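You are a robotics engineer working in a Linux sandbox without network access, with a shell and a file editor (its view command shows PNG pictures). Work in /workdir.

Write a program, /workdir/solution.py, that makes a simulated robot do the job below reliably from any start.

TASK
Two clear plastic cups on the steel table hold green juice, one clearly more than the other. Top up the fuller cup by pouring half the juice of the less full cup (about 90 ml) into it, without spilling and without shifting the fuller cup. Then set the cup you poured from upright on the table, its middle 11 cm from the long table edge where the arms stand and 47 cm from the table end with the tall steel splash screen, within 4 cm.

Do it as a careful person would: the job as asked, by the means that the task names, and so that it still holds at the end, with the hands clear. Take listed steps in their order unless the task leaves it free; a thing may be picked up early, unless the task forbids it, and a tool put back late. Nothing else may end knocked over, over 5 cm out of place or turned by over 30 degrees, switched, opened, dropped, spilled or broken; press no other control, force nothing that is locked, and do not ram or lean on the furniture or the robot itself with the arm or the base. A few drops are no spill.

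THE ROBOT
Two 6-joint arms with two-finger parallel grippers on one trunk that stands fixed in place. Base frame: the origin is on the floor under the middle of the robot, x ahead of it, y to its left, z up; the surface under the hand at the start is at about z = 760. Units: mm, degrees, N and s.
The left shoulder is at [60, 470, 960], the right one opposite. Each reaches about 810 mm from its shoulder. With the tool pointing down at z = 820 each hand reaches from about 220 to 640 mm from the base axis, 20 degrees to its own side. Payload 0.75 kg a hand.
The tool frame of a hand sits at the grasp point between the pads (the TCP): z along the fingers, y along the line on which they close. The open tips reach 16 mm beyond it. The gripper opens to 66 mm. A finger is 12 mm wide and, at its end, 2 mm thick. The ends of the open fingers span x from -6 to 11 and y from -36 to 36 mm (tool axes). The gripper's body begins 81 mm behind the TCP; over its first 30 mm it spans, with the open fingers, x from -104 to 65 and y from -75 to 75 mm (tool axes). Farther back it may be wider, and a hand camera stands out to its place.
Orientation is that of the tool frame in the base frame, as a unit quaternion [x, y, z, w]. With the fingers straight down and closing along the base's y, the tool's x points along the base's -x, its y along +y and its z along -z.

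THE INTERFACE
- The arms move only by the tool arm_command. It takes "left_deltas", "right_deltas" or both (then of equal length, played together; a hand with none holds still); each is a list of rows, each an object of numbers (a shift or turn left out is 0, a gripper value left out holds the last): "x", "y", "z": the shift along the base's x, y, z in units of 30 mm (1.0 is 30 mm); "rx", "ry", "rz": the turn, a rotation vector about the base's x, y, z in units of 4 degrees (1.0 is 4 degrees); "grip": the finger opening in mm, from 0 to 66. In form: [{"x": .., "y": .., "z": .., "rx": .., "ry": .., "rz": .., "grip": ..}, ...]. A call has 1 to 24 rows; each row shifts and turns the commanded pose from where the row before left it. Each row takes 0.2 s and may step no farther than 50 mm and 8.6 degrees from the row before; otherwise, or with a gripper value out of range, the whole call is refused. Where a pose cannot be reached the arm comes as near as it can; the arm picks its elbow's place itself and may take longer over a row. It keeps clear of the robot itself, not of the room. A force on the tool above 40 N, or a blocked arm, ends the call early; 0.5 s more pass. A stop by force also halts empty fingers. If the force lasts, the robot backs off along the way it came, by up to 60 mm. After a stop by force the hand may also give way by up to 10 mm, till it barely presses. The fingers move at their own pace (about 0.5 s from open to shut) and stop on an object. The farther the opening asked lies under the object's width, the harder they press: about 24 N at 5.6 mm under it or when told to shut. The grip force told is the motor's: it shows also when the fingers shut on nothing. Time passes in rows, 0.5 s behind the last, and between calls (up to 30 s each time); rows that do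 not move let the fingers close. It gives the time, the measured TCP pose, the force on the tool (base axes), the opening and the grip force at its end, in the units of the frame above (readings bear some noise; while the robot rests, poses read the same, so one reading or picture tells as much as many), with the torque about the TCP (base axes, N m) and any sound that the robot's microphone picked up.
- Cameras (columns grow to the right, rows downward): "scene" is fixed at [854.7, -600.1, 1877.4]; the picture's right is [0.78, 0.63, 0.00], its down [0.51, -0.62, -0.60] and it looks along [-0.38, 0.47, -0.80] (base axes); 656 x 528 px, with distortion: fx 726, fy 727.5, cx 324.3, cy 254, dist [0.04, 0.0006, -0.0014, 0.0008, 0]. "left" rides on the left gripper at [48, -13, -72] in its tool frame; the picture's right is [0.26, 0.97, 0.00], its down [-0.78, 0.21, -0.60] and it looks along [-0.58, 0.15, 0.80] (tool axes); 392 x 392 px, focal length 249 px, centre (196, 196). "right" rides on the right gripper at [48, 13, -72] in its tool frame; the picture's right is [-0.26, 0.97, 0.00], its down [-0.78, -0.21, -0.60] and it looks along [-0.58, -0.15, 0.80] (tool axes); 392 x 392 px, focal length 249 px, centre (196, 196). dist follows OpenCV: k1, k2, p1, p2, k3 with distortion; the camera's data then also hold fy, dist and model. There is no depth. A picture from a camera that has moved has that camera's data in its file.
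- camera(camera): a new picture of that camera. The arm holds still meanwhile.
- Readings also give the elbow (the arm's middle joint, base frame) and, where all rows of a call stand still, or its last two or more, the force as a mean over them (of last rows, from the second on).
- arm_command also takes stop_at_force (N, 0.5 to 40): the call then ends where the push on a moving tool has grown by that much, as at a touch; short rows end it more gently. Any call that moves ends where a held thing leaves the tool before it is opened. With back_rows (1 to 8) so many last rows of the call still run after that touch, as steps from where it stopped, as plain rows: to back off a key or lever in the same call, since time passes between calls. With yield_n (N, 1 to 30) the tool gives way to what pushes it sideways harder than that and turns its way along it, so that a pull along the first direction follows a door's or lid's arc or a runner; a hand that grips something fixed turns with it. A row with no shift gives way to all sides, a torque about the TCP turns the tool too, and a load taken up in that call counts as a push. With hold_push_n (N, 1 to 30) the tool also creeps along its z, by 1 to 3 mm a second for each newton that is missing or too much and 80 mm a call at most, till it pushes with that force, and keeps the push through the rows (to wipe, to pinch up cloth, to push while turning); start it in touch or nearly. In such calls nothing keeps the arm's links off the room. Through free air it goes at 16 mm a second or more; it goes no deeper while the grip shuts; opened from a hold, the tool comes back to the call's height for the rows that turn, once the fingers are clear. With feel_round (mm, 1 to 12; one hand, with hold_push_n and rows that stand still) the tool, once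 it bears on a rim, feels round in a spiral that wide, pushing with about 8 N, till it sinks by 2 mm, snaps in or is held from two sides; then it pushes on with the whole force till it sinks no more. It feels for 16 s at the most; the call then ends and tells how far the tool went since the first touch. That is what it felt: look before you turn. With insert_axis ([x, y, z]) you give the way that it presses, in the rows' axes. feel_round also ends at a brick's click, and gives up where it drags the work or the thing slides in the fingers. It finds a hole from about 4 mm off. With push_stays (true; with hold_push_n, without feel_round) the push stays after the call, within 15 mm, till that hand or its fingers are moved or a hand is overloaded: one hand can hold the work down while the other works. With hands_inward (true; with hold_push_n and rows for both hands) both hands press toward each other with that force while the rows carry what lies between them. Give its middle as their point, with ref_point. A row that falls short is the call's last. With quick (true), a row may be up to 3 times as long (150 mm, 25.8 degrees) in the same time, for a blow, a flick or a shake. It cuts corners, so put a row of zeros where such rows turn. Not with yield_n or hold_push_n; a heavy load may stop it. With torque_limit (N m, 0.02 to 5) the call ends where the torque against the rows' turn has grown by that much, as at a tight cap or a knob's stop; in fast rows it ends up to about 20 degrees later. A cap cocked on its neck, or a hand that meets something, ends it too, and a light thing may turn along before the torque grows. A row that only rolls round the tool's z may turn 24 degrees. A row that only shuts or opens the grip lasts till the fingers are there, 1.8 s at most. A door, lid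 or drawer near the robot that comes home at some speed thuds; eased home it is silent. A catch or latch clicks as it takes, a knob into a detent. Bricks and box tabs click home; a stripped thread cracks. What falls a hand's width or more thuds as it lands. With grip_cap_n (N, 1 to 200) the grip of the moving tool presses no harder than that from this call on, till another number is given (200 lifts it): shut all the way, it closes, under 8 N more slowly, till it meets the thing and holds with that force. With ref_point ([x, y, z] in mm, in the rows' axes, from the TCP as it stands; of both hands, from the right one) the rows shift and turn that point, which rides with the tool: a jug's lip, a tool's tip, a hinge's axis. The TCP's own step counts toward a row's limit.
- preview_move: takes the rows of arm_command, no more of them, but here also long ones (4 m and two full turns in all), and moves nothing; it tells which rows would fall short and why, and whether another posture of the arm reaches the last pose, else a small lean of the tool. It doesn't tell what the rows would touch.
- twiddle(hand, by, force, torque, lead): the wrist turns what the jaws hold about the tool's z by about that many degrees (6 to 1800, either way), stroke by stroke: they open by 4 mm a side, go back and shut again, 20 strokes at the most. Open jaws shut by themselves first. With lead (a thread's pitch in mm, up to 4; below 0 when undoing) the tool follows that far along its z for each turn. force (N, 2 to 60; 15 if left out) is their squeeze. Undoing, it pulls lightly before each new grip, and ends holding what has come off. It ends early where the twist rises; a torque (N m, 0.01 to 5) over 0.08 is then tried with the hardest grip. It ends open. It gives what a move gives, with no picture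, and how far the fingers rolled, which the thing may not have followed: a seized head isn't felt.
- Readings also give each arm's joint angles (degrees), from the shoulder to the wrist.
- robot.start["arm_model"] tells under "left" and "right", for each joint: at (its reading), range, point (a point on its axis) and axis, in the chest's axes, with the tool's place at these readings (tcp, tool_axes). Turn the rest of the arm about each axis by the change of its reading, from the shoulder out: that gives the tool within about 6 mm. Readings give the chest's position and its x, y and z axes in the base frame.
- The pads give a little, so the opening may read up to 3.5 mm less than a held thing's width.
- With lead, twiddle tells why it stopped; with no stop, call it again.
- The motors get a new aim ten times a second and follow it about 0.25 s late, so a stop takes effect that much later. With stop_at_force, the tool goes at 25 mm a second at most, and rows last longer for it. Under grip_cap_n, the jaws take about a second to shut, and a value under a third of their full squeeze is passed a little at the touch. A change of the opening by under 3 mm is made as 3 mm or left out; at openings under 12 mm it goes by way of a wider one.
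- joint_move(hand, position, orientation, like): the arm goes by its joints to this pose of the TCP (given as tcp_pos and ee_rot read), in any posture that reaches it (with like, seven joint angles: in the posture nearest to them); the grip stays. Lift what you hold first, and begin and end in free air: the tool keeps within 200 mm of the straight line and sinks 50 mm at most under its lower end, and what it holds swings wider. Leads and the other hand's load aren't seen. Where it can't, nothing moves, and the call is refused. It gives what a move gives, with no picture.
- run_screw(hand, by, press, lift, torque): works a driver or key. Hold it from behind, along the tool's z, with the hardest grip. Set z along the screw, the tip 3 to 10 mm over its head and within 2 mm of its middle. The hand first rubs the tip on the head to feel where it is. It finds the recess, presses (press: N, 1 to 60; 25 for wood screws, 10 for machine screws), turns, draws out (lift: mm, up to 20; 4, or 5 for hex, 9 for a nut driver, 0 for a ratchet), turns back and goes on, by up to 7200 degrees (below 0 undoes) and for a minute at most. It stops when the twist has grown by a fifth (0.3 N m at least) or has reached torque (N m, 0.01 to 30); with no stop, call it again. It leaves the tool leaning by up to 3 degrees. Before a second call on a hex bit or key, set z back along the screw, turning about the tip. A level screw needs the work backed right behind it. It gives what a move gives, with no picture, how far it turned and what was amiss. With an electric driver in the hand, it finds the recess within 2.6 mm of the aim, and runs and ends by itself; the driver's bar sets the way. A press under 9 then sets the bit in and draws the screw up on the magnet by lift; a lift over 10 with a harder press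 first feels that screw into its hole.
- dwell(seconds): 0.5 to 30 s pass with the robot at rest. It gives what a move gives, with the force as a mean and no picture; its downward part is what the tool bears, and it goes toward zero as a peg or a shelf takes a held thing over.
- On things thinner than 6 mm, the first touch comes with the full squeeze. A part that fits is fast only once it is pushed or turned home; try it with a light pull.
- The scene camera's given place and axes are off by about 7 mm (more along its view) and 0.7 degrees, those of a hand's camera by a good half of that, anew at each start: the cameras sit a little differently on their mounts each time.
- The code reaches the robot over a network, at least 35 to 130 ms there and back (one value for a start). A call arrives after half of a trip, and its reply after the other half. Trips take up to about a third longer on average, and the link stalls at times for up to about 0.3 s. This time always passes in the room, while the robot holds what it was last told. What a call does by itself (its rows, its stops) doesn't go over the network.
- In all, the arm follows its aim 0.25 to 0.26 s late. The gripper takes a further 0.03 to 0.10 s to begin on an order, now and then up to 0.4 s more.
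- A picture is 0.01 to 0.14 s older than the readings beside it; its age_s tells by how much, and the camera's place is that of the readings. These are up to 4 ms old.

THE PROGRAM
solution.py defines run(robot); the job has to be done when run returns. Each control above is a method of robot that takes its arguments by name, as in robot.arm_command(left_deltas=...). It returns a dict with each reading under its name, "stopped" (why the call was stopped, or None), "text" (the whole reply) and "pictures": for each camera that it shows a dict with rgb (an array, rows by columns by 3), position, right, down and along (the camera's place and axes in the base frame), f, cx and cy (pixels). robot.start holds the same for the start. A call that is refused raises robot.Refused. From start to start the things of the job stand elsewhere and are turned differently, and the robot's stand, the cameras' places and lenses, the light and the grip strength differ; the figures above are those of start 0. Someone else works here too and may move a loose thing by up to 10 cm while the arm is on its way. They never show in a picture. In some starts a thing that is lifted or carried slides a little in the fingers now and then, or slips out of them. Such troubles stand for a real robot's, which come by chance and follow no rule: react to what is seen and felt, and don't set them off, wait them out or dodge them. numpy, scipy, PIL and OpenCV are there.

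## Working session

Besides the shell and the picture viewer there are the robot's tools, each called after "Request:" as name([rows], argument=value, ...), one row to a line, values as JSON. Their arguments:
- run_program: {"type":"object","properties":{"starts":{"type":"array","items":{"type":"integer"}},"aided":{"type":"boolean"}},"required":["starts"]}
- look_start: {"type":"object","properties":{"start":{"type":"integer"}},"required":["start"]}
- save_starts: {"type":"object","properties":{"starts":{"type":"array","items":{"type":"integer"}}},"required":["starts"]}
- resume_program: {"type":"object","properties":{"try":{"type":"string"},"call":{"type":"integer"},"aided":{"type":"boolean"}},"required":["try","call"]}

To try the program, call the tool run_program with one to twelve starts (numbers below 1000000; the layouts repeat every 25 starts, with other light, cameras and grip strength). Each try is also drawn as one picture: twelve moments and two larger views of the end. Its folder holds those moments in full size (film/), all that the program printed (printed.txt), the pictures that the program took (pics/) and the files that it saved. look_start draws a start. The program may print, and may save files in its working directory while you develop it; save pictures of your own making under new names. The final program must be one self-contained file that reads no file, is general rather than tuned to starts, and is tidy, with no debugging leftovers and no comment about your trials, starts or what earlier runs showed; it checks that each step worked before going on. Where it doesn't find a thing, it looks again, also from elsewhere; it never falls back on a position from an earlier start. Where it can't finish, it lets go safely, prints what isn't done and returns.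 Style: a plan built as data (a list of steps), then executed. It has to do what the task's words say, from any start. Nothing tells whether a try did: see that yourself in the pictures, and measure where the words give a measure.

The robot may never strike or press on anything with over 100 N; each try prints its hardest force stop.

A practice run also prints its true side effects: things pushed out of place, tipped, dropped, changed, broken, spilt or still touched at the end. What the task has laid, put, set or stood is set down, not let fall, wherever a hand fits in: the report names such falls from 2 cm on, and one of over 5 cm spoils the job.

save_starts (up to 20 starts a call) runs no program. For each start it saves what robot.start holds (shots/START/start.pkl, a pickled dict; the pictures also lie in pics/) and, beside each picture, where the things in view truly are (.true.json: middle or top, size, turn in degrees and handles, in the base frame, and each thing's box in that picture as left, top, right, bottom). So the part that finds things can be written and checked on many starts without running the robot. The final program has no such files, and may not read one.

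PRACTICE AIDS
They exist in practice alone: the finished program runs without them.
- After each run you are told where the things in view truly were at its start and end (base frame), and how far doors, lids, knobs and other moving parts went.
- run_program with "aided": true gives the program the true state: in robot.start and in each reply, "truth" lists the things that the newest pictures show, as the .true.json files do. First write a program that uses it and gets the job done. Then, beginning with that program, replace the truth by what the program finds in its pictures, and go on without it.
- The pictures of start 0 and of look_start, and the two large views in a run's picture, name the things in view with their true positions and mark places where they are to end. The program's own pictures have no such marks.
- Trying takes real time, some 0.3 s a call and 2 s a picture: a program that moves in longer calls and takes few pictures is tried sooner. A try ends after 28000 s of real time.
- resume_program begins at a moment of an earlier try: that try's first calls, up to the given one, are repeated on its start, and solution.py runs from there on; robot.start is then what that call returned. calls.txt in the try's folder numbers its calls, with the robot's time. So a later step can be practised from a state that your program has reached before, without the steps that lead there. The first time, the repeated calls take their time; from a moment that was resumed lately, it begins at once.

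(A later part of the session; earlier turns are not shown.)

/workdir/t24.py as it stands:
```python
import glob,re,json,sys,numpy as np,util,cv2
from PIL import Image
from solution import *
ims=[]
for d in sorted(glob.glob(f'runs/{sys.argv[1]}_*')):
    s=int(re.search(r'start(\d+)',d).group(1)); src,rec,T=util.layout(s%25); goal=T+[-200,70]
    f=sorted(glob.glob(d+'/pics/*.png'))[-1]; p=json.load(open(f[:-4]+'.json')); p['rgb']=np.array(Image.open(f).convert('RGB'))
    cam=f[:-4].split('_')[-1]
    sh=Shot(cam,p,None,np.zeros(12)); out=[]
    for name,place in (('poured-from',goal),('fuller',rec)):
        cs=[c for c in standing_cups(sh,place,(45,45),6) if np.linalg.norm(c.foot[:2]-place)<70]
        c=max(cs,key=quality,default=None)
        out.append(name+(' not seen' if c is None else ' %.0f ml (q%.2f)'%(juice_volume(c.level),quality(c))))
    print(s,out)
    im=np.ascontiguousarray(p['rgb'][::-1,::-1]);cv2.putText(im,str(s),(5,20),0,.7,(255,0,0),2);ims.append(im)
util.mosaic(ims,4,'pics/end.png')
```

View /workdir/pics/end.png

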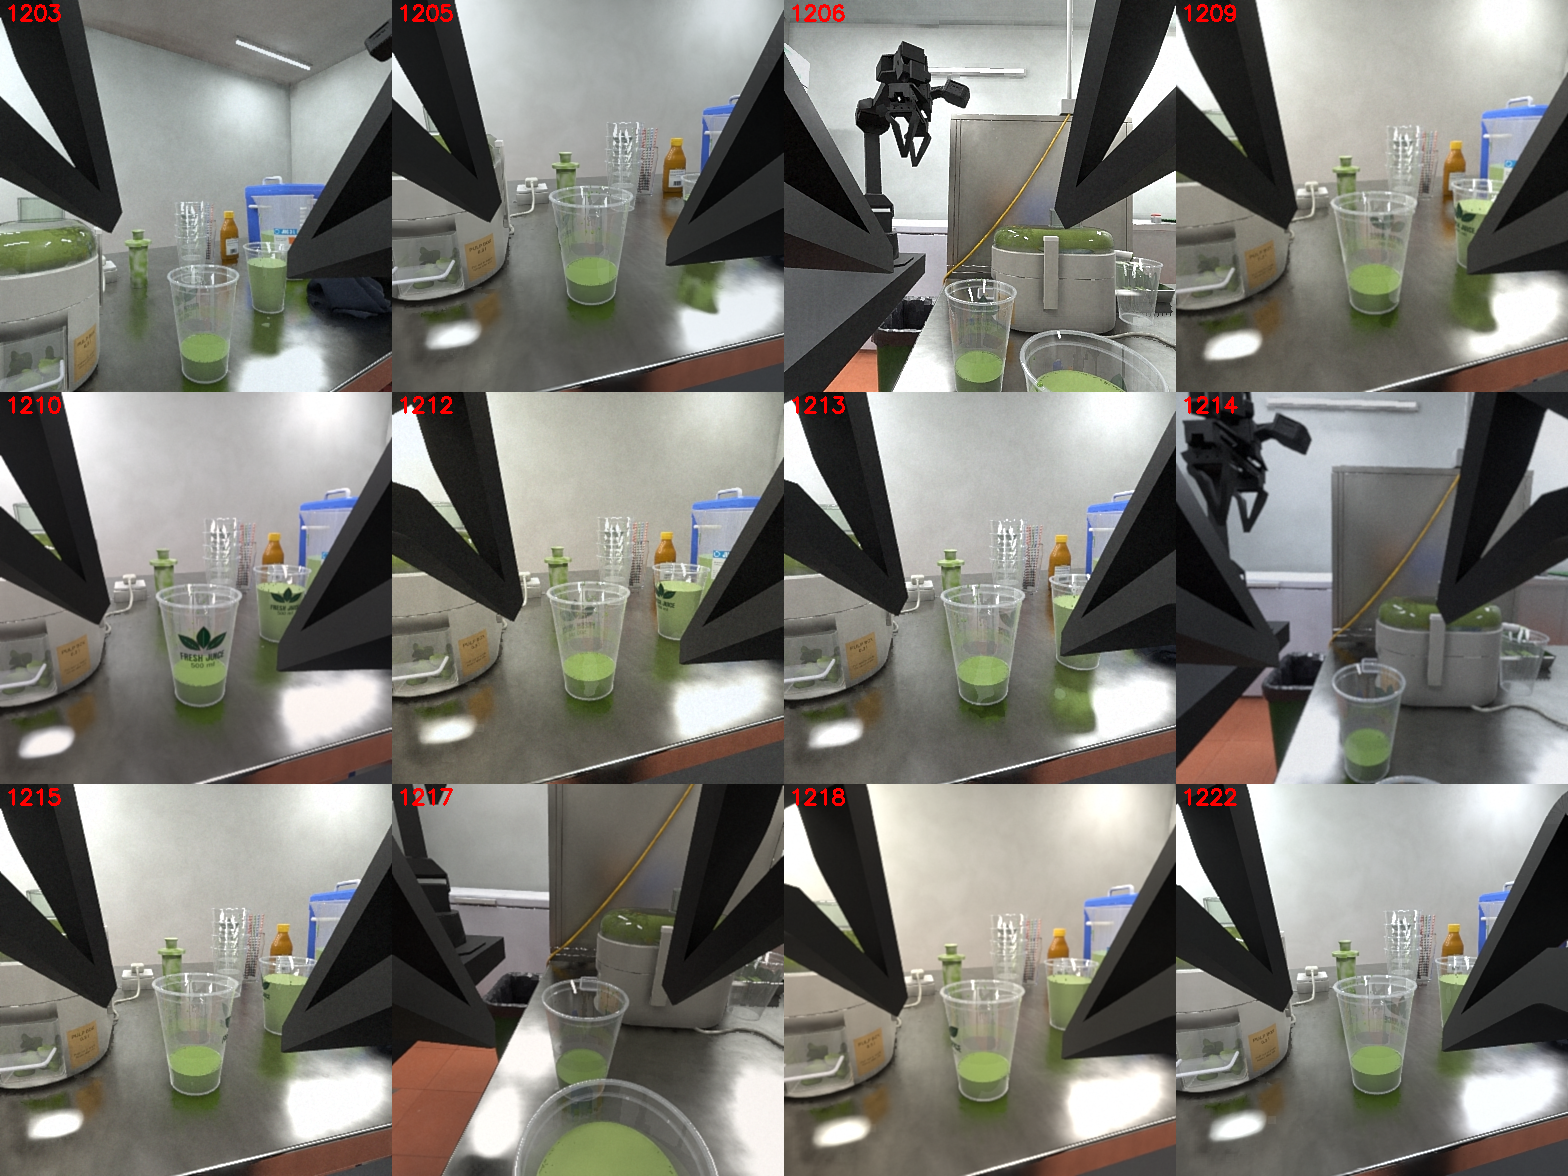

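Request:
run_program(starts=[1200,1201,1202,1207,1208,1211,1216,1219,1220,1221,1223,1224])

```text
start 1200: the program ran to its end; ended at 164 s after 82 calls; force stops 0; side effects: none; picture: runs/032_start1200/film.png
truly, at the start (base frame, mm): plastic cup middle [399.0, 13.0, 823.0], turned 128.0 degrees; plastic cup middle [522.0, -172.0, 823.0], turned -53.0 degrees; steel table top [610.0, -50.0, 760.0], turned -90.0 degrees; right juicer latch middle [539.0, 133.0, 890.0], turned to 0.0 degrees (shut 0.0, open 28.0); juicer lid middle [562.0, 217.0, 947.0], turned -90.0 degrees; pulp lump middle [458.0, 200.0, 795.0], turned 160.0 degrees; pulp lump middle [455.0, 221.0, 792.0], turned 99.0 degrees; pulp box middle [457.0, 217.0, 805.0], turned -90.0 degrees; pulp lump middle [459.0, 200.0, 779.0], turned -39.0 degrees; juicer strainer middle [590.0, 211.0, 889.0], turned -90.0 degrees; left juicer latch middle [539.0, 301.0, 890.0], turned to 0.0 degrees (shut 0.0, open 28.0); wiping cloth middle [432.0, -348.0, 777.0], its own corners [[451.0, -413.0, 761.0], [510.0, -340.0, 763.0], [424.0, -252.0, 761.0], [384.0, -370.0, 761.0]], 23% lying open; juicer middle [584.0, 217.0, 835.0], turned -90.0 degrees
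truly, at the end (base frame, mm): plastic cup middle [413.0, 29.0, 823.0], turned 161.0 degrees; plastic cup middle [522.0, -172.0, 823.0], turned -53.0 degrees; steel table top [610.0, -50.0, 760.0], turned -90.0 degrees; juicer lid middle [562.0, 217.0, 947.0], turned -90.0 degrees; left juicer latch middle [539.0, 301.0, 890.0], turned to 0.0 degrees (shut 0.0, open 28.0); pulp lump middle [455.0, 221.0, 792.0], turned 99.0 degrees; pulp lump middle [458.0, 200.0, 795.0], turned 160.0 degrees; pulp box middle [457.0, 217.0, 805.0], turned -90.0 degrees; right juicer latch middle [539.0, 133.0, 890.0], turned to 0.0 degrees (shut 0.0, open 28.0); pulp lump middle [458.0, 229.0, 780.0], turned -89.0 degrees; pulp lump middle [459.0, 200.0, 779.0], turned -39.0 degrees; pulp lump middle [487.0, 229.0, 797.0], turned -149.0 degrees; wiping cloth middle [432.0, -348.0, 777.0], its own corners [[451.0, -413.0, 761.0], [510.0, -340.0, 763.0], [424.0, -252.0, 761.0], [384.0, -370.0, 761.0]], 23% lying open; pulp lump middle [488.0, 199.0, 789.0], turned -108.0 degrees; pulp lump middle [487.0, 232.0, 782.0], turned 10.0 degrees; juicer strainer middle [590.0, 211.0, 889.0], turned -90.0 degrees
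truly, parts that move: right juicer latch turns from 0 (shut) to 28 (open) degrees: 0 at the start, 0 to 0 on the way, 0 at the end; left juicer latch turns from 0 (shut) to 28 (open) degrees: 0 at the start, 0 to 0 on the way, 0 at the end; juicer speed dial turns from 0 (shut) to 90 (open) degrees: 0 at the start, 0 to 0 on the way, 0 at the end
poured 82 ml of 171 ml
the cup stands 4 mm from its place

start 1201: the program ran to its end; ended at 143 s after 77 calls; force stops 0; side effects: none; picture: runs/032_start1201/film.png
truly, at the start (base frame, mm): plastic cup middle [512.0, -10.0, 823.0], turned 12.0 degrees; plastic cup middle [493.0, -169.0, 823.0], turned -174.0 degrees; steel table top [610.0, -50.0, 760.0], turned -90.0 degrees; right juicer latch middle [539.0, 133.0, 890.0], turned to 0.0 degrees (shut 0.0, open 28.0); juicer lid middle [562.0, 217.0, 947.0], turned -90.0 degrees; pulp lump middle [458.0, 200.0, 795.0], turned 160.0 degrees; pulp lump middle [455.0, 221.0, 792.0], turned 99.0 degrees; pulp box middle [457.0, 217.0, 805.0], turned -90.0 degrees; wiping cloth middle [432.0, -348.0, 777.0], its own corners [[451.0, -413.0, 761.0], [510.0, -340.0, 763.0], [424.0, -252.0, 761.0], [384.0, -370.0, 761.0]], 23% lying open; pulp lump middle [459.0, 200.0, 779.0], turned -39.0 degrees; pulp lump middle [458.0, 229.0, 780.0], turned -89.0 degrees; juicer strainer middle [590.0, 211.0, 889.0], turned -90.0 degrees; left juicer latch middle [539.0, 301.0, 890.0], turned to 0.0 degrees (shut 0.0, open 28.0); juicer middle [584.0, 217.0, 835.0], turned -90.0 degrees
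truly, at the end (base frame, mm): plastic cup middle [413.0, 24.0, 823.0], turned 8.0 degrees; plastic cup middle [493.0, -169.0, 823.0], turned -174.0 degrees; steel table top [610.0, -50.0, 760.0], turned -90.0 degrees; juicer lid middle [562.0, 217.0, 947.0], turned -90.0 degrees; pulp lump middle [455.0, 221.0, 792.0], turned 99.0 degrees; pulp lump middle [458.0, 200.0, 795.0], turned 160.0 degrees; pulp box middle [457.0, 217.0, 805.0], turned -90.0 degrees; wiping cloth middle [432.0, -348.0, 777.0], its own corners [[451.0, -413.0, 761.0], [510.0, -340.0, 763.0], [424.0, -252.0, 761.0], [384.0, -370.0, 761.0]], 23% lying open; right juicer latch middle [539.0, 133.0, 890.0], turned to 0.0 degrees (shut 0.0, open 28.0); pulp lump middle [458.0, 229.0, 780.0], turned -89.0 degrees; pulp lump middle [459.0, 200.0, 779.0], turned -39.0 degrees; pulp lump middle [487.0, 229.0, 797.0], turned -149.0 degrees; pulp lump middle [488.0, 199.0, 789.0], turned -108.0 degrees; pulp lump middle [487.0, 232.0, 782.0], turned 10.0 degrees; juicer strainer middle [590.0, 211.0, 889.0], turned -90.0 degrees
truly, parts that move: right juicer latch turns from 0 (shut) to 28 (open) degrees: 0 at the start, 0 to 0 on the way, 0 at the end; left juicer latch turns from 0 (shut) to 28 (open) degrees: 0 at the start, 0 to 0 on the way, 0 at the end; tool drawer slides from 0 (shut) to 340 (open) mm: 0 at the start, 0 to 0 on the way, 0 at the end
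poured 80 ml of 169 ml
the cup stands 3 mm from its place

start 1202: the program ran to its end; ended at 171 s after 88 calls; force stops 0; side effects: none; picture: runs/032_start1202/film.png
truly, at the start (base frame, mm): plastic cup middle [363.0, 90.0, 823.0], turned 83.0 degrees; plastic cup middle [402.0, -130.0, 823.0], turned 0.0 degrees; steel table top [560.0, 0.0, 760.0], turned -90.0 degrees; right juicer latch middle [489.0, 183.0, 890.0], turned to 0.0 degrees (shut 0.0, open 28.0); juicer lid middle [512.0, 267.0, 947.0], turned -90.0 degrees; pulp lump middle [408.0, 251.0, 795.0], turned 160.0 degrees; wiping cloth middle [382.0, -298.0, 777.0], its own corners [[401.0, -363.0, 761.0], [460.0, -290.0, 763.0], [374.0, -202.0, 761.0], [334.0, -320.0, 761.0]], 23% lying open; pulp box middle [406.0, 267.0, 805.0], turned -90.0 degrees; juicer strainer middle [540.0, 261.0, 889.0], turned -90.0 degrees; pulp lump middle [405.0, 271.0, 792.0], turned 99.0 degrees; left juicer latch middle [489.0, 351.0, 890.0], turned to 0.0 degrees (shut 0.0, open 28.0); juicer middle [534.0, 267.0, 835.0], turned -90.0 degrees
truly, at the end (base frame, mm): plastic cup middle [363.0, 78.0, 823.0], turned 96.0 degrees; plastic cup middle [402.0, -130.0, 823.0], turned 0.0 degrees; steel table top [560.0, 0.0, 760.0], turned -90.0 degrees; juicer lid middle [512.0, 267.0, 947.0], turned -90.0 degrees; right juicer latch middle [489.0, 183.0, 890.0], turned to 0.0 degrees (shut 0.0, open 28.0); pulp lump middle [408.0, 251.0, 795.0], turned 160.0 degrees; left juicer latch middle [489.0, 351.0, 890.0], turned to 0.0 degrees (shut 0.0, open 28.0); pulp lump middle [405.0, 271.0, 792.0], turned 99.0 degrees; pulp box middle [406.0, 267.0, 805.0], turned -90.0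 degrees; wiping cloth middle [382.0, -298.0, 777.0], its own corners [[401.0, -363.0, 761.0], [460.0, -290.0, 763.0], [374.0, -202.0, 761.0], [334.0, -320.0, 761.0]], 23% lying open; pulp lump middle [409.0, 250.0, 779.0], turned -39.0 degrees; pulp lump middle [408.0, 279.0, 780.0], turned -89.0 degrees; pulp lump middle [437.0, 279.0, 797.0], turned -149.0 degrees; pulp lump middle [438.0, 249.0, 789.0], turned -108.0 degrees; yellow power lead middle [445.0, 530.0, 1003.0]; juicer strainer middle [540.0, 261.0, 889.0], turned -90.0 degrees
truly, parts that move: right juicer latch turns from 0 (shut) to 28 (open) degrees: 0 at the start, 0 to 0 on the way, 0 at the end; left juicer latch turns from 0 (shut) to 28 (open) degrees: 0 at the start, 0 to 0 on the way, 0 at the end; juicer speed dial turns from 0 (shut) to 90 (open) degrees: 0 at the start, 0 to 0 on the way, 0 at the end; film roll turns from 0 (shut) to 360 (open) degrees: -0 at the start, -0 to -0 on the way, -0 at the end; tool drawer slides from 0 (shut) to 340 (open) mm: 0 at the start, 0 to 0 on the way, 0 at the end
poured 88 ml of 172 ml
the cup stands 4 mm from its place

start 1207: the program ran to its end; ended at 166 s after 83 calls; force stops 0; side effects: none; picture: runs/032_start1207/film.png
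truly, at the start (base frame, mm): plastic cup middle [508.0, 54.0, 823.0], turned -131.0 degrees; plastic cup middle [440.0, -129.0, 823.0], turned 125.0 degrees; steel table top [560.0, 0.0, 760.0], turned -90.0 degrees; right juicer latch middle [489.0, 183.0, 890.0], turned to 0.0 degrees (shut 0.0, open 28.0); juicer lid middle [512.0, 267.0, 947.0], turned -90.0 degrees; pulp lump middle [408.0, 251.0, 795.0], turned 160.0 degrees; pulp box middle [406.0, 267.0, 805.0], turned -90.0 degrees; pulp lump middle [405.0, 271.0, 792.0], turned 99.0 degrees; juicer strainer middle [540.0, 261.0, 889.0], turned -90.0 degrees; pulp lump middle [408.0, 279.0, 780.0], turned -89.0 degrees; left juicer latch middle [489.0, 351.0, 890.0], turned to 0.0 degrees (shut 0.0, open 28.0); wiping cloth middle [382.0, -298.0, 777.0], its own corners [[401.0, -363.0, 761.0], [460.0, -290.0, 763.0], [374.0, -202.0, 761.0], [334.0, -320.0, 761.0]], 23% lying open; juicer middle [534.0, 267.0, 835.0], turned -90.0 degrees; plastic cup middle [685.0, -86.0, 914.0], turned 75.0 degrees
truly, at the end (base frame, mm): plastic cup middle [358.0, 61.0, 823.0], turned -158.0 degrees; plastic cup middle [440.0, -129.0, 823.0], turned 125.0 degrees; steel table top [560.0, 0.0, 760.0], turned -90.0 degrees; juicer lid middle [512.0, 267.0, 947.0], turned -90.0 degrees; right juicer latch middle [489.0, 183.0, 890.0], turned to 0.0 degrees (shut 0.0, open 28.0); left juicer latch middle [489.0, 351.0, 890.0], turned to 0.0 degrees (shut 0.0, open 28.0); wiping cloth middle [382.0, -298.0, 777.0], its own corners [[401.0, -363.0, 761.0], [460.0, -290.0, 763.0], [374.0, -202.0, 761.0], [334.0, -320.0, 761.0]], 23% lying open; yellow power lead middle [445.0, 530.0, 1003.0]; juicer strainer middle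 [540.0, 261.0, 889.0], turned -90.0 degrees; juicer middle [534.0, 267.0, 835.0], turned -90.0 degrees; film roll middle [406.0, -612.0, 1152.0], turned to -0.0 degrees (shut 0.0, open 360.0); cup sealer middle [402.0, -607.0, 970.0], turned -90.0 degrees; measuring jug middle [585.0, -363.0, 875.0], turned 69.0 degrees
truly, parts that move: right juicer latch turns from 0 (shut) to 28 (open) degrees: 0 at the start, 0 to 0 on the way, 0 at the end; left juicer latch turns from 0 (shut) to 28 (open) degrees: 0 at the start, 0 to 0 on the way, 0 at the end; juicer speed dial turns from 0 (shut) to 90 (open) degrees: 0 at the start, 0 to 0 on the way, 0 at the end; film roll turns from 0 (shut) to 360 (open) degrees: -0 at the start, -0 to -0 on the way, -0 at the end
poured 85 ml of 170 ml
the cup stands 1 mm from its place

start 1208: the program ran to its end; ended at 225 s after 121 calls; force stops 0; side effects: none; picture: runs/032_start1208/film.png
truly, at the start (base frame, mm): plastic cup middle [348.0, 38.0, 823.0], turned -173.0 degrees; plastic cup middle [514.0, -117.0, 823.0], turned -27.0 degrees; steel table top [610.0, 0.0, 760.0], turned -90.0 degrees; right juicer latch middle [539.0, 183.0, 890.0], turned to 0.0 degrees (shut 0.0, open 28.0); juicer lid middle [562.0, 267.0, 947.0], turned -90.0 degrees; pulp lump middle [458.0, 251.0, 795.0], turned 160.0 degrees; pulp box middle [456.0, 267.0, 805.0], turned -90.0 degrees; pulp lump middle [455.0, 271.0, 792.0], turned 99.0 degrees; left juicer latch middle [539.0, 351.0, 890.0], turned to 0.0 degrees (shut 0.0, open 28.0); pulp lump middle [459.0, 250.0, 779.0], turned -39.0 degrees; juicer strainer middle [590.0, 261.0, 889.0], turned -90.0 degrees; juicer middle [584.0, 267.0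, 835.0], turned -90.0 degrees; wiping cloth middle [432.0, -298.0, 777.0], its own corners [[451.0, -363.0, 761.0], [510.0, -290.0, 763.0], [424.0, -202.0, 761.0], [384.0, -320.0, 761.0]], 23% lying open; yellow power lead middle [495.0, 530.0, 1003.0]
truly, at the end (base frame, mm): plastic cup middle [410.0, 63.0, 823.0], turned -119.0 degrees; plastic cup middle [514.0, -117.0, 823.0], turned -27.0 degrees; steel table top [610.0, 0.0, 760.0], turned -90.0 degrees; juicer lid middle [562.0, 267.0, 947.0], turned -90.0 degrees; right juicer latch middle [539.0, 183.0, 890.0], turned to 0.0 degrees (shut 0.0, open 28.0); pulp lump middle [458.0, 251.0, 795.0], turned 160.0 degrees; pulp lump middle [455.0, 271.0, 792.0], turned 99.0 degrees; pulp box middle [456.0, 267.0, 805.0], turned -90.0 degrees; wiping cloth middle [432.0, -298.0, 777.0], its own corners [[451.0, -363.0, 761.0], [510.0, -290.0, 763.0], [424.0, -202.0, 761.0], [384.0, -320.0, 761.0]], 23% lying open; left juicer latch middle [539.0, 351.0, 890.0], turned to 0.0 degrees (shut 0.0, open 28.0); pulp lump middle [459.0, 250.0, 779.0], turned -39.0 degrees; pulp lump middle [488.0, 249.0, 789.0], turned -108.0 degrees; yellow power lead middle [495.0, 530.0, 1003.0]; pulp lump middle [486.0, 252.0, 778.0], turned 62.0 degrees; juicer strainer middle [590.0, 261.0, 889.0], turned -90.0 degrees; film roll middle [456.0, -612.0, 1152.0], turned to -0.0 degrees (shut 0.0, open 360.0)
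truly, parts that move: right juicer latch turns from 0 (shut) to 28 (open) degrees: 0 at the start, 0 to 0 on the way, 0 at the end; left juicer latch turns from 0 (shut) to 28 (open) degrees: 0 at the start, 0 to 0 on the way, 0 at the end; juicer speed dial turns from 0 (shut) to 90 (open) degrees: 0 at the start, 0 to 0 on the way, 0 at the end; film roll turns from 0 (shut) to 360 (open) degrees: -0 at the start, -0 to -0 on the way, -0 at the end; tool drawer slides from 0 (shut) to 340 (open) mm: 0 at the start, 0 to 0 on the way, 0 at the end
pour: the cup had slid toward the fingertips
poured 86 ml of 171 ml
the cup stands 2 mm from its place

start 1211: the program ran to its end; ended at 175 s after 100 calls; force stops 0; side effects: none; picture: runs/032_start1211/film.png
truly, at the start (base frame, mm): plastic cup middle [465.0, 32.0, 823.0], turned 56.0 degrees; plastic cup middle [501.0, -115.0, 823.0], turned 42.0 degrees; steel table top [660.0, 0.0, 760.0], turned -90.0 degrees; right juicer latch middle [589.0, 183.0, 890.0], turned to 0.0 degrees (shut 0.0, open 28.0); juicer lid middle [612.0, 267.0, 947.0], turned -90.0 degrees; pulp lump middle [508.0, 250.0, 795.0], turned 160.0 degrees; pulp lump middle [505.0, 271.0, 792.0], turned 99.0 degrees; pulp box middle [507.0, 267.0, 805.0], turned -90.0 degrees; pulp lump middle [509.0, 250.0, 779.0], turned -39.0 degrees; wiping cloth middle [482.0, -298.0, 777.0], its own corners [[501.0, -363.0, 761.0], [560.0, -290.0, 763.0], [474.0, -202.0, 761.0], [434.0, -320.0, 761.0]], 23% lying open; pulp lump middle [508.0, 279.0, 780.0], turned -89.0 degrees; pulp lump middle [537.0, 282.0, 782.0], turned 10.0 degrees; juicer strainer middle [640.0, 261.0, 889.0], turned -90.0 degrees
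truly, at the end (base frame, mm): plastic cup middle [463.0, 64.0, 823.0], turned 76.0 degrees; plastic cup middle [501.0, -115.0, 823.0], turned 42.0 degrees; steel table top [660.0, 0.0, 760.0], turned -90.0 degrees; pulp lump middle [508.0, 250.0, 795.0], turned 160.0 degrees; wiping cloth middle [482.0, -298.0, 777.0], its own corners [[501.0, -363.0, 761.0], [560.0, -290.0, 763.0], [474.0, -202.0, 761.0], [434.0, -320.0, 761.0]], 23% lying open; juicer lid middle [612.0, 267.0, 947.0], turned -90.0 degrees; pulp box middle [507.0, 267.0, 805.0], turned -90.0 degrees; right juicer latch middle [589.0, 183.0, 890.0], turned to 0.0 degrees (shut 0.0, open 28.0); pulp lump middle [509.0, 250.0, 779.0], turned -39.0 degrees; left juicer latch middle [589.0, 351.0, 890.0], turned to 0.0 degrees (shut 0.0, open 28.0); pulp lump middle [538.0, 249.0, 789.0], turned -108.0 degrees; yellow power lead middle [545.0, 530.0, 1003.0]
truly, parts that move: right juicer latch turns from 0 (shut) to 28 (open) degrees: 0 at the start, 0 to 0 on the way, 0 at the end; left juicer latch turns from 0 (shut) to 28 (open) degrees: 0 at the start, 0 to 0 on the way, 0 at the end; juicer speed dial turns from 0 (shut) to 90 (open) degrees: 0 at the start, 0 to 0 on the way, 0 at the end; tool drawer slides from 0 (shut) to 340 (open) mm: 0 at the start, 0 to 0 on the way, 0 at the end
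poured 84 ml of 173 ml
the cup stands 5 mm from its place

start 1216: the program ran to its end; ended at 165 s after 85 calls; force stops 0; side effects: none; picture: runs/032_start1216/film.png
truly, at the start (base frame, mm): plastic cup middle [354.0, 42.0, 823.0], turned -123.0 degrees; plastic cup middle [494.0, -130.0, 823.0], turned 159.0 degrees; steel table top [560.0, 0.0, 760.0], turned -90.0 degrees; juicer lid middle [512.0, 267.0, 947.0], turned -90.0 degrees; right juicer latch middle [489.0, 183.0, 890.0], turned to 0.0 degrees (shut 0.0, open 28.0); juicer strainer middle [540.0, 261.0, 889.0], turned -90.0 degrees; left juicer latch middle [489.0, 351.0, 890.0], turned to 0.0 degrees (shut 0.0, open 28.0); pulp box middle [407.0, 267.0, 805.0], turned -90.0 degrees; juicer middle [534.0, 267.0, 835.0], turned -90.0 degrees; wiping cloth middle [382.0, -298.0, 777.0], its own corners [[401.0, -363.0, 761.0], [460.0, -290.0, 763.0], [374.0, -202.0, 761.0], [334.0, -320.0, 761.0]], 23% lying open; yellow power lead middle [445.0, 530.0, 1003.0]; measuring jug middle [584.0, -363.0, 875.0], turned 69.0 degrees; plastic cup middle [541.0, 404.0, 823.0], turned 110.0 degrees; plastic cup middle [685.0, -86.0, 914.0], turned 75.0 degrees; juicer speed dial middle [633.0, 323.0, 830.0], turned to 0.0 degrees (shut 0.0, open 90.0); film roll middle [406.0, -612.0, 1152.0], turned to -0.0 degrees (shut 0.0, open 360.0)
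truly, at the end (base frame, mm): plastic cup middle [365.0, 74.0, 823.0], turned -66.0 degrees; plastic cup middle [494.0, -130.0, 823.0], turned 159.0 degrees; steel table top [560.0, 0.0, 760.0], turned -90.0 degrees; juicer lid middle [512.0, 267.0, 947.0], turned -90.0 degrees; right juicer latch middle [489.0, 183.0, 890.0], turned to 0.0 degrees (shut 0.0, open 28.0); left juicer latch middle [489.0, 351.0, 890.0], turned to 0.0 degrees (shut 0.0, open 28.0); pulp lump middle [408.0, 250.0, 795.0], turned 160.0 degrees; wiping cloth middle [382.0, -298.0, 777.0], its own corners [[401.0, -363.0, 761.0], [460.0, -290.0, 763.0], [374.0, -202.0, 761.0], [334.0, -320.0, 761.0]], 23% lying open; pulp lump middle [405.0, 271.0, 792.0], turned 99.0 degrees; pulp box middle [407.0, 267.0, 805.0], turned -90.0 degrees; pulp lump middle [409.0, 250.0, 779.0], turned -39.0 degrees; pulp lump middle [408.0, 279.0, 780.0], turned -89.0 degrees; pulp lump middle [437.0, 279.0, 797.0], turned -149.0 degrees; pulp lump middle [438.0, 249.0, 789.0], turned -108.0 degrees; yellow power lead middle [445.0, 530.0, 1003.0]; juicer strainer middle [540.0, 261.0, 889.0], turned -90.0 degrees
truly, parts that move: right juicer latch turns from 0 (shut) to 28 (open) degrees: 0 at the start, 0 to 0 on the way, 0 at the end; left juicer latch turns from 0 (shut) to 28 (open) degrees: 0 at the start, 0 to 0 on the way, 0 at the end; juicer speed dial turns from 0 (shut) to 90 (open) degrees: 0 at the start, 0 to 0 on the way, 0 at the end; film roll turns from 0 (shut) to 360 (open) degrees: -0 at the start, -0 to -0 on the way, -0 at the end
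poured 83 ml of 171 ml
the cup stands 2 mm from its place

start 1219: the program ran to its end; ended at 160 s after 87 calls; force stops 0; side effects: none; picture: runs/032_start1219/film.png
truly, at the start (base frame, mm): plastic cup middle [480.0, 100.0, 823.0], turned 163.0 degrees; plastic cup middle [469.0, -99.0, 823.0], turned -70.0 degrees; steel table top [560.0, 0.0, 760.0], turned -90.0 degrees; right juicer latch middle [489.0, 183.0, 890.0], turned to 0.0 degrees (shut 0.0, open 28.0); juicer lid middle [512.0, 267.0, 947.0], turned -90.0 degrees; pulp lump middle [408.0, 251.0, 795.0], turned 160.0 degrees; pulp box middle [406.0, 267.0, 805.0], turned -90.0 degrees; pulp lump middle [405.0, 271.0, 792.0], turned 99.0 degrees; juicer strainer middle [540.0, 261.0, 889.0], turned -90.0 degrees; left juicer latch middle [489.0, 351.0, 890.0], turned to 0.0 degrees (shut 0.0, open 28.0); wiping cloth middle [382.0, -298.0, 777.0], its own corners [[401.0, -363.0, 761.0], [460.0, -290.0, 763.0], [374.0, -202.0, 761.0], [334.0, -320.0, 761.0]], 23% lying open; juicer middle [534.0, 267.0, 835.0], turned -90.0 degrees
truly, at the end (base frame, mm): plastic cup middle [363.0, 72.0, 823.0], turned 126.0 degrees; plastic cup middle [469.0, -99.0, 823.0], turned -70.0 degrees; steel table top [560.0, 0.0, 760.0], turned -90.0 degrees; juicer lid middle [512.0, 267.0, 947.0], turned -90.0 degrees; right juicer latch middle [489.0, 183.0, 890.0], turned to 0.0 degrees (shut 0.0, open 28.0); pulp lump middle [408.0, 251.0, 795.0], turned 160.0 degrees; left juicer latch middle [489.0, 351.0, 890.0], turned to 0.0 degrees (shut 0.0, open 28.0); pulp box middle [406.0, 267.0, 805.0], turned -90.0 degrees; wiping cloth middle [382.0, -298.0, 777.0], its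 own corners [[401.0, -363.0, 761.0], [460.0, -290.0, 763.0], [374.0, -202.0, 761.0], [334.0, -320.0, 761.0]], 23% lying open; pulp lump middle [409.0, 250.0, 779.0], turned -39.0 degrees; pulp lump middle [438.0, 249.0, 789.0], turned -108.0 degrees; juicer strainer middle [540.0, 261.0, 889.0], turned -90.0 degrees; pulp lump middle [436.0, 252.0, 778.0], turned 62.0 degrees; juicer middle [534.0, 267.0, 835.0], turned -90.0 degrees; film roll middle [406.0, -612.0, 1152.0], turned to -0.0 degrees (shut 0.0, open 360.0); cup sealer middle [402.0, -607.0, 970.0], turned -90.0 degrees
truly, parts that move: right juicer latch turns from 0 (shut) to 28 (open) degrees: 0 at the start, 0 to 0 on the way, 0 at the end; left juicer latch turns from 0 (shut) to 28 (open) degrees: 0 at the start, 0 to 0 on the way, 0 at the end; film roll turns from 0 (shut) to 360 (open) degrees: -0 at the start, -0 to -0 on the way, -0 at the end
poured 84 ml of 170 ml
the cup stands 4 mm from its place

start 1220: the program ran to its end; ended at 172 s after 84 calls; force stops 0; side effects: none; picture: runs/032_start1220/film.png
truly, at the start (base frame, mm): plastic cup middle [316.0, 108.0, 823.0], turned 24.0 degrees; plastic cup middle [403.0, -52.0, 823.0], turned 14.0 degrees; steel table top [560.0, 50.0, 760.0], turned -90.0 degrees; right juicer latch middle [489.0, 233.0, 890.0], turned to 0.0 degrees (shut 0.0, open 28.0); juicer lid middle [512.0, 317.0, 947.0], turned -90.0 degrees; juicer strainer middle [540.0, 311.0, 889.0], turned -90.0 degrees; pulp lump middle [408.0, 300.0, 795.0], turned 160.0 degrees; pulp box middle [407.0, 317.0, 805.0], turned -90.0 degrees; left juicer latch middle [489.0, 401.0, 890.0], turned to 0.0 degrees (shut 0.0, open 28.0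); wiping cloth middle [382.0, -248.0, 777.0], its own corners [[401.0, -313.0, 761.0], [460.0, -240.0, 763.0], [374.0, -152.0, 761.0], [334.0, -270.0, 761.0]], 23% lying open; juicer middle [534.0, 317.0, 835.0], turned -90.0 degrees; yellow power lead middle [445.0, 580.0, 1003.0]; plastic cup middle [685.0, -36.0, 914.0], turned 75.0 degrees
truly, at the end (base frame, mm): plastic cup middle [362.0, 112.0, 823.0], turned -17.0 degrees; plastic cup middle [403.0, -52.0, 823.0], turned 14.0 degrees; steel table top [560.0, 50.0, 760.0], turned -90.0 degrees; juicer lid middle [512.0, 317.0, 947.0], turned -90.0 degrees; right juicer latch middle [489.0, 233.0, 890.0], turned to 0.0 degrees (shut 0.0, open 28.0); wiping cloth middle [382.0, -248.0, 777.0], its own corners [[401.0, -313.0, 761.0], [460.0, -240.0, 763.0], [374.0, -152.0, 761.0], [334.0, -270.0, 761.0]], 23% lying open; pulp lump middle [408.0, 300.0, 795.0], turned 160.0 degrees; pulp lump middle [405.0, 321.0, 792.0], turned 99.0 degrees; pulp box middle [407.0, 317.0, 805.0], turned -90.0 degrees; film roll middle [406.0, -562.0, 1152.0], turned to -0.0 degrees (shut 0.0, open 360.0); pulp lump middle [409.0, 300.0, 779.0], turned -39.0 degrees; left juicer latch middle [489.0, 401.0, 890.0], turned to 0.0 degrees (shut 0.0, open 28.0); pulp lump middle [408.0, 329.0, 780.0], turned -89.0 degrees; pulp lump middle [437.0, 329.0, 797.0], turned -149.0 degrees; pulp lump middle [438.0, 299.0, 789.0], turned -108.0 degrees; juicer strainer middle [540.0, 311.0, 889.0], turned -90.0 degrees
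truly, parts that move: right juicer latch turns from 0 (shut) to 28 (open) degrees: 0 at the start, 0 to 0 on the way, 0 at the end; left juicer latch turns from 0 (shut) to 28 (open) degrees: 0 at the start, 0 to 0 on the way, 0 at the end; juicer speed dial turns from 0 (shut) to 90 (open) degrees: 0 at the start, 0 to 0 on the way, 0 at the end; film roll turns from 0 (shut) to 360 (open) degrees: -0 at the start, -0 to -0 on the way, -0 at the end; tool drawer slides from 0 (shut) to 340 (open) mm: 0 at the start, 0 to 0 on the way, 0 at the end
poured 87 ml of 170 ml
the cup stands 3 mm from its place

start 1221: the program ran to its end; ended at 190 s after 103 calls; force stops 0; side effects: none; picture: runs/032_start1221/film.png
truly, at the start (base frame, mm): plastic cup middle [410.0, -46.0, 823.0], turned -31.0 degrees; plastic cup middle [597.0, -156.0, 823.0], turned -158.0 degrees; steel table top [660.0, -50.0, 760.0], turned -90.0 degrees; wiping cloth middle [482.0, -348.0, 777.0], its own corners [[501.0, -413.0, 761.0], [560.0, -340.0, 763.0], [474.0, -252.0, 761.0], [434.0, -370.0, 761.0]], 23% lying open; right juicer latch middle [589.0, 133.0, 890.0], turned to 0.0 degrees (shut 0.0, open 28.0); juicer lid middle [612.0, 217.0, 947.0], turned -90.0 degrees; pulp lump middle [508.0, 201.0, 795.0], turned 160.0 degrees; pulp lump middle [505.0, 221.0, 792.0], turned 99.0 degrees; pulp box middle [506.0, 217.0, 805.0], turned -90.0 degrees; pulp lump middle [509.0, 200.0, 779.0], turned -39.0 degrees; pulp lump middle [508.0, 229.0, 780.0], turned -89.0 degrees; pulp lump middle [537.0, 233.0, 782.0], turned 10.0 degrees; left juicer latch middle [589.0, 301.0, 890.0], turned to 0.0 degrees (shut 0.0, open 28.0); juicer strainer middle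 [640.0, 211.0, 889.0], turned -90.0 degrees; measuring jug middle [685.0, -413.0, 875.0], turned 69.0 degrees
truly, at the end (base frame, mm): plastic cup middle [469.0, 26.0, 823.0], turned 16.0 degrees; plastic cup middle [597.0, -156.0, 823.0], turned -158.0 degrees; steel table top [660.0, -50.0, 760.0], turned -90.0 degrees; yellow power lead middle [545.0, 480.0, 1003.0]; pulp lump middle [505.0, 221.0, 792.0], turned 99.0 degrees; pulp lump middle [508.0, 201.0, 795.0], turned 160.0 degrees; juicer lid middle [612.0, 217.0, 947.0], turned -90.0 degrees; pulp box middle [506.0, 217.0, 805.0], turned -90.0 degrees; wiping cloth middle [482.0, -348.0, 777.0], its own corners [[501.0, -413.0, 761.0], [560.0, -340.0, 763.0], [474.0, -252.0, 761.0], [434.0, -370.0, 761.0]], 23% lying open; left juicer latch middle [589.0, 301.0, 890.0], turned to 0.0 degrees (shut 0.0, open 28.0); pulp lump middle [508.0, 229.0, 780.0], turned -89.0 degrees; pulp lump middle [509.0, 200.0, 779.0], turned -39.0 degrees; pulp lump middle [537.0, 229.0, 797.0], turned -149.0 degrees; right juicer latch middle [589.0, 133.0, 890.0], turned to 0.0 degrees (shut 0.0, open 28.0); pulp lump middle [538.0, 199.0, 789.0], turned -108.0 degrees; pulp lump middle [537.0, 233.0, 782.0], turned 10.0 degrees
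truly, parts that move: right juicer latch turns from 0 (shut) to 28 (open) degrees: 0 at the start, 0 to 0 on the way, 0 at the end; left juicer latch turns from 0 (shut) to 28 (open) degrees: 0 at the start, 0 to 0 on the way, 0 at the end; juicer speed dial turns from 0 (shut) to 90 (open) degrees: 0 at the start, 0 to 0 on the way, 0 at the end; tool drawer slides from 0 (shut) to 340 (open) mm: 0 at the start, 0 to 0 on the way, 0 at the end
pour: the fuller cup is not seen where it was
poured 86 ml of 170 ml
the cup stands 9 mm from its place

start 1223: the program ran to its end; ended at 165 s after 84 calls; force stops 0; side effects: none; picture: runs/032_start1223/film.png
truly, at the start (base frame, mm): plastic cup middle [388.0, 43.0, 823.0], turned -121.0 degrees; plastic cup middle [456.0, -92.0, 823.0], turned 84.0 degrees; steel table top [610.0, 50.0, 760.0], turned -90.0 degrees; right juicer latch middle [539.0, 233.0, 890.0], turned to 0.0 degrees (shut 0.0, open 28.0); juicer lid middle [562.0, 317.0, 947.0], turned -90.0 degrees; pulp lump middle [458.0, 300.0, 795.0], turned 160.0 degrees; pulp box middle [457.0, 317.0, 805.0], turned -90.0 degrees; pulp lump middle [455.0, 321.0, 792.0], turned 99.0 degrees; pulp lump middle [459.0, 300.0, 779.0], turned -39.0 degrees; juicer strainer middle [590.0, 311.0, 889.0], turned -90.0 degrees; left juicer latch middle [539.0, 401.0, 890.0], turned to 0.0 degrees (shut 0.0, open 28.0); wiping cloth middle [432.0, -248.0, 777.0], its own corners [[451.0, -313.0, 761.0], [510.0, -240.0, 763.0], [424.0, -152.0, 761.0], [384.0, -270.0, 761.0]], 23% lying open; juicer middle [584.0, 317.0, 835.0], turned -90.0 degrees
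truly, at the end (base frame, mm): plastic cup middle [416.0, 122.0, 823.0], turned -91.0 degrees; plastic cup middle [456.0, -92.0, 823.0], turned 84.0 degrees; steel table top [610.0, 50.0, 760.0], turned -90.0 degrees; right juicer latch middle [539.0, 233.0, 890.0], turned to 0.0 degrees (shut 0.0, open 28.0); wiping cloth middle [432.0, -248.0, 777.0], its own corners [[451.0, -313.0, 761.0], [510.0, -240.0, 763.0], [424.0, -152.0, 761.0], [384.0, -270.0, 761.0]], 23% lying open; juicer lid middle [562.0, 317.0, 947.0], turned -90.0 degrees; pulp lump middle [458.0, 300.0, 795.0], turned 160.0 degrees; pulp box middle [457.0, 317.0, 805.0], turned -90.0 degrees; pulp lump middle [459.0, 300.0, 779.0], turned -39.0 degrees; film roll middle [456.0, -562.0, 1152.0], turned to -0.0 degrees (shut 0.0, open 360.0); pulp lump middle [488.0, 299.0, 789.0], turned -108.0 degrees; left juicer latch middle [539.0, 401.0, 890.0], turned to 0.0 degrees (shut 0.0, open 28.0); sealer plate middle [441.0, -562.0, 944.0], slid to -0.0 (shut 0.0, open 26.0); pulp lump middle [486.0, 301.0, 778.0], turned 62.0 degrees; cup sealer middle [452.0, -558.0, 970.0], turned -90.0 degrees; juicer strainer middle [590.0, 311.0, 889.0], turned -90.0 degrees
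truly, parts that move: right juicer latch turns from 0 (shut) to 28 (open) degrees: 0 at the start, 0 to 0 on the way, 0 at the end; left juicer latch turns from 0 (shut) to 28 (open) degrees: 0 at the start, 0 to 0 on the way, 0 at the end; juicer speed dial turns from 0 (shut) to 90 (open) degrees: 0 at the start, 0 to 0 on the way, 0 at the end; film roll turns from 0 (shut) to 360 (open) degrees: -0 at the start, -0 to -0 on the way, -0 at the end; sealer plate slides from 0 (shut) to 26 (open) mm: -0 at the start, -0 to -0 on the way, -0 at the end
poured 89 ml of 173 ml
the cup stands 2 mm from its place

start 1224: the program ran to its end; ended at 169 s after 87 calls; force stops 0; side effects: none; picture: runs/032_start1224/film.png
truly, at the start (base frame, mm): plastic cup middle [507.0, 127.0, 823.0], turned 10.0 degrees; plastic cup middle [417.0, -93.0, 823.0], turned 176.0 degrees; steel table top [560.0, 50.0, 760.0], turned -90.0 degrees; right juicer latch middle [489.0, 233.0, 890.0], turned to 0.0 degrees (shut 0.0, open 28.0); juicer lid middle [512.0, 317.0, 947.0], turned -90.0 degrees; pulp lump middle [408.0, 301.0, 795.0], turned 160.0 degrees; juicer strainer middle [540.0, 311.0, 889.0], turned -90.0 degrees; pulp box middle [406.0, 317.0, 805.0], turned -90.0 degrees; wiping cloth middle [382.0, -248.0, 777.0], its own corners [[401.0, -313.0, 761.0], [460.0, -240.0, 763.0], [374.0, -152.0, 761.0], [334.0, -270.0, 761.0]], 23% lying open; juicer middle [534.0, 317.0, 835.0], turned -90.0 degrees; measuring jug middle [585.0, -313.0, 875.0], turned 69.0 degrees; plastic cup middle [685.0, -36.0, 914.0], turned 75.0 degrees; plastic cup middle [541.0, 454.0, 823.0], turned 110.0 degrees
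truly, at the end (base frame, mm): plastic cup middle [363.0, 117.0, 823.0], turned 38.0 degrees; plastic cup middle [417.0, -93.0, 823.0], turned 176.0 degrees; steel table top [560.0, 50.0, 760.0], turned -90.0 degrees; juicer lid middle [512.0, 317.0, 947.0], turned -90.0 degrees; right juicer latch middle [489.0, 233.0, 890.0], turned to 0.0 degrees (shut 0.0, open 28.0); wiping cloth middle [382.0, -248.0, 777.0], its own corners [[401.0, -313.0, 761.0], [460.0, -240.0, 763.0], [374.0, -152.0, 761.0], [334.0, -270.0, 761.0]], 23% lying open; left juicer latch middle [489.0, 401.0, 890.0], turned to 0.0 degrees (shut 0.0, open 28.0); film roll middle [406.0, -562.0, 1152.0], turned to -0.0 degrees (shut 0.0, open 360.0); juicer strainer middle [540.0, 311.0, 889.0], turned -90.0 degrees; cup sealer middle [402.0, -557.0, 970.0], turned -90.0 degrees; juicer middle [534.0, 317.0, 835.0], turned -90.0 degrees; yellow power lead middle [445.0, 580.0, 1003.0]; measuring jug middle [585.0, -313.0, 875.0], turned 69.0 degrees; sealer drawer middle [366.0, -562.0, 822.0], slid to 0.0 (shut 0.0, open 125.0)
truly, parts that move: right juicer latch turns from 0 (shut) to 28 (open) degrees: 0 at the start, 0 to 0 on the way, 0 at the end; left juicer latch turns from 0 (shut) to 28 (open) degrees: 0 at the start, 0 to 0 on the way, 0 at the end; film roll turns from 0 (shut) to 360 (open) degrees: -0 at the start, -0 to -0 on the way, -0 at the end; sealer drawer slides from 0 (shut) to 125 (open) mm: 0 at the start, 0 to 0 on the way, 0 at the end
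poured 92 ml of 172 ml
the cup stands 3 mm from its place
```

```bash
cd /workdir; python3 t24.py 032; md5sum solution.py runs/032_start1224/solution.py runs/031_start1214/solution.py; grep -n -i "truth\|open(\|pickle\|start [0-9]\|trial\|debug" solution.py
```

```text
1200 ['poured-from 86 ml (q0.99)', 'fuller 343 ml (q0.77)']
1201 ['poured-from 86 ml (q0.95)', 'fuller 343 ml (q0.72)']
1202 ['poured-from 84 ml (q0.96)', 'fuller not seen']
1207 ['poured-from 85 ml (q0.89)', 'fuller 348 ml (q0.81)']
1208 ['poured-from 85 ml (q0.91)', 'fuller 344 ml (q0.76)']
1211 ['poured-from 85 ml (q0.94)', 'fuller 344 ml (q0.91)']
1216 ['poured-from 87 ml (q0.96)', 'fuller 342 ml (q0.61)']
1219 ['poured-from 86 ml (q0.95)', 'fuller 343 ml (q0.85)']
1220 ['poured-from 82 ml (q0.97)', 'fuller 348 ml (q0.55)']
1221 ['poured-from 81 ml (q0.99)', 'fuller 348 ml (q0.87)']
1223 ['poured-from 81 ml (q0.92)', 'fuller 351 ml (q0.84)']
1224 ['poured-from 76 ml (q0.82)', 'fuller not seen']
be4319b8a77209bf62866ef737e4b345  solution.py
be4319b8a77209bf62866ef737e4b345  runs/032_start1224/solution.py
be4319b8a77209bf62866ef737e4b345  runs/031_start1214/solution.py
```

View /workdir/pics/end.png

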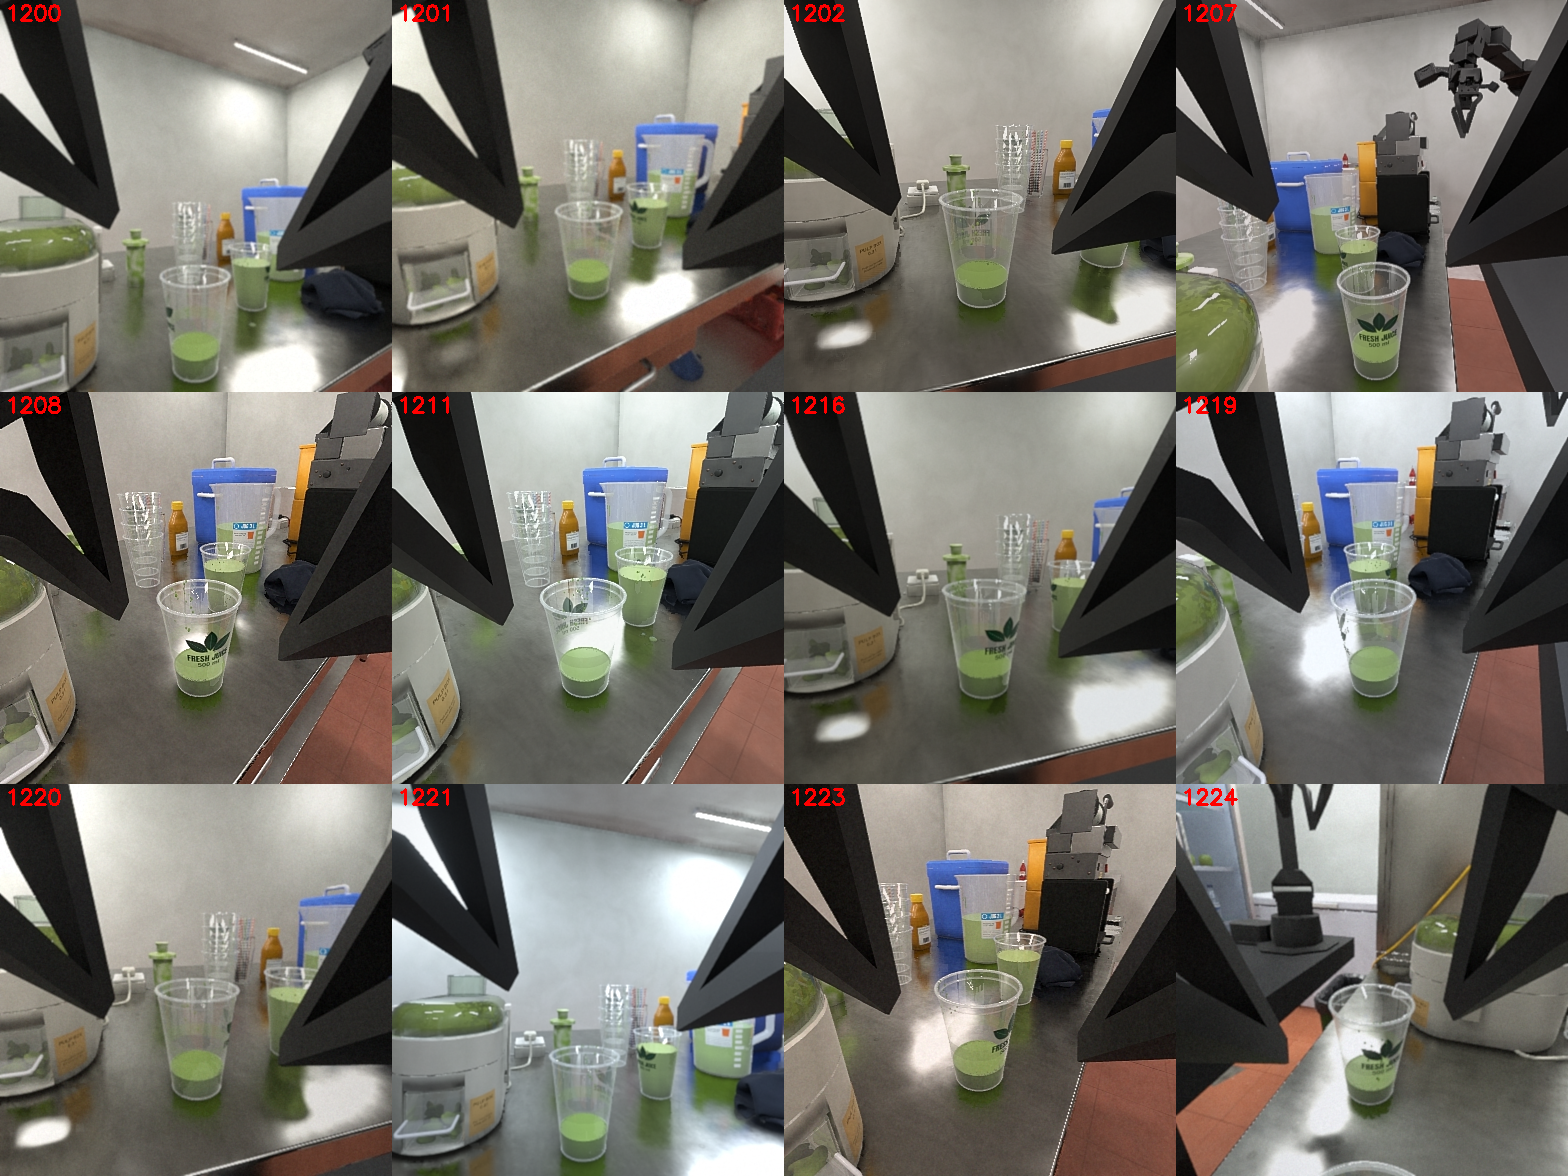

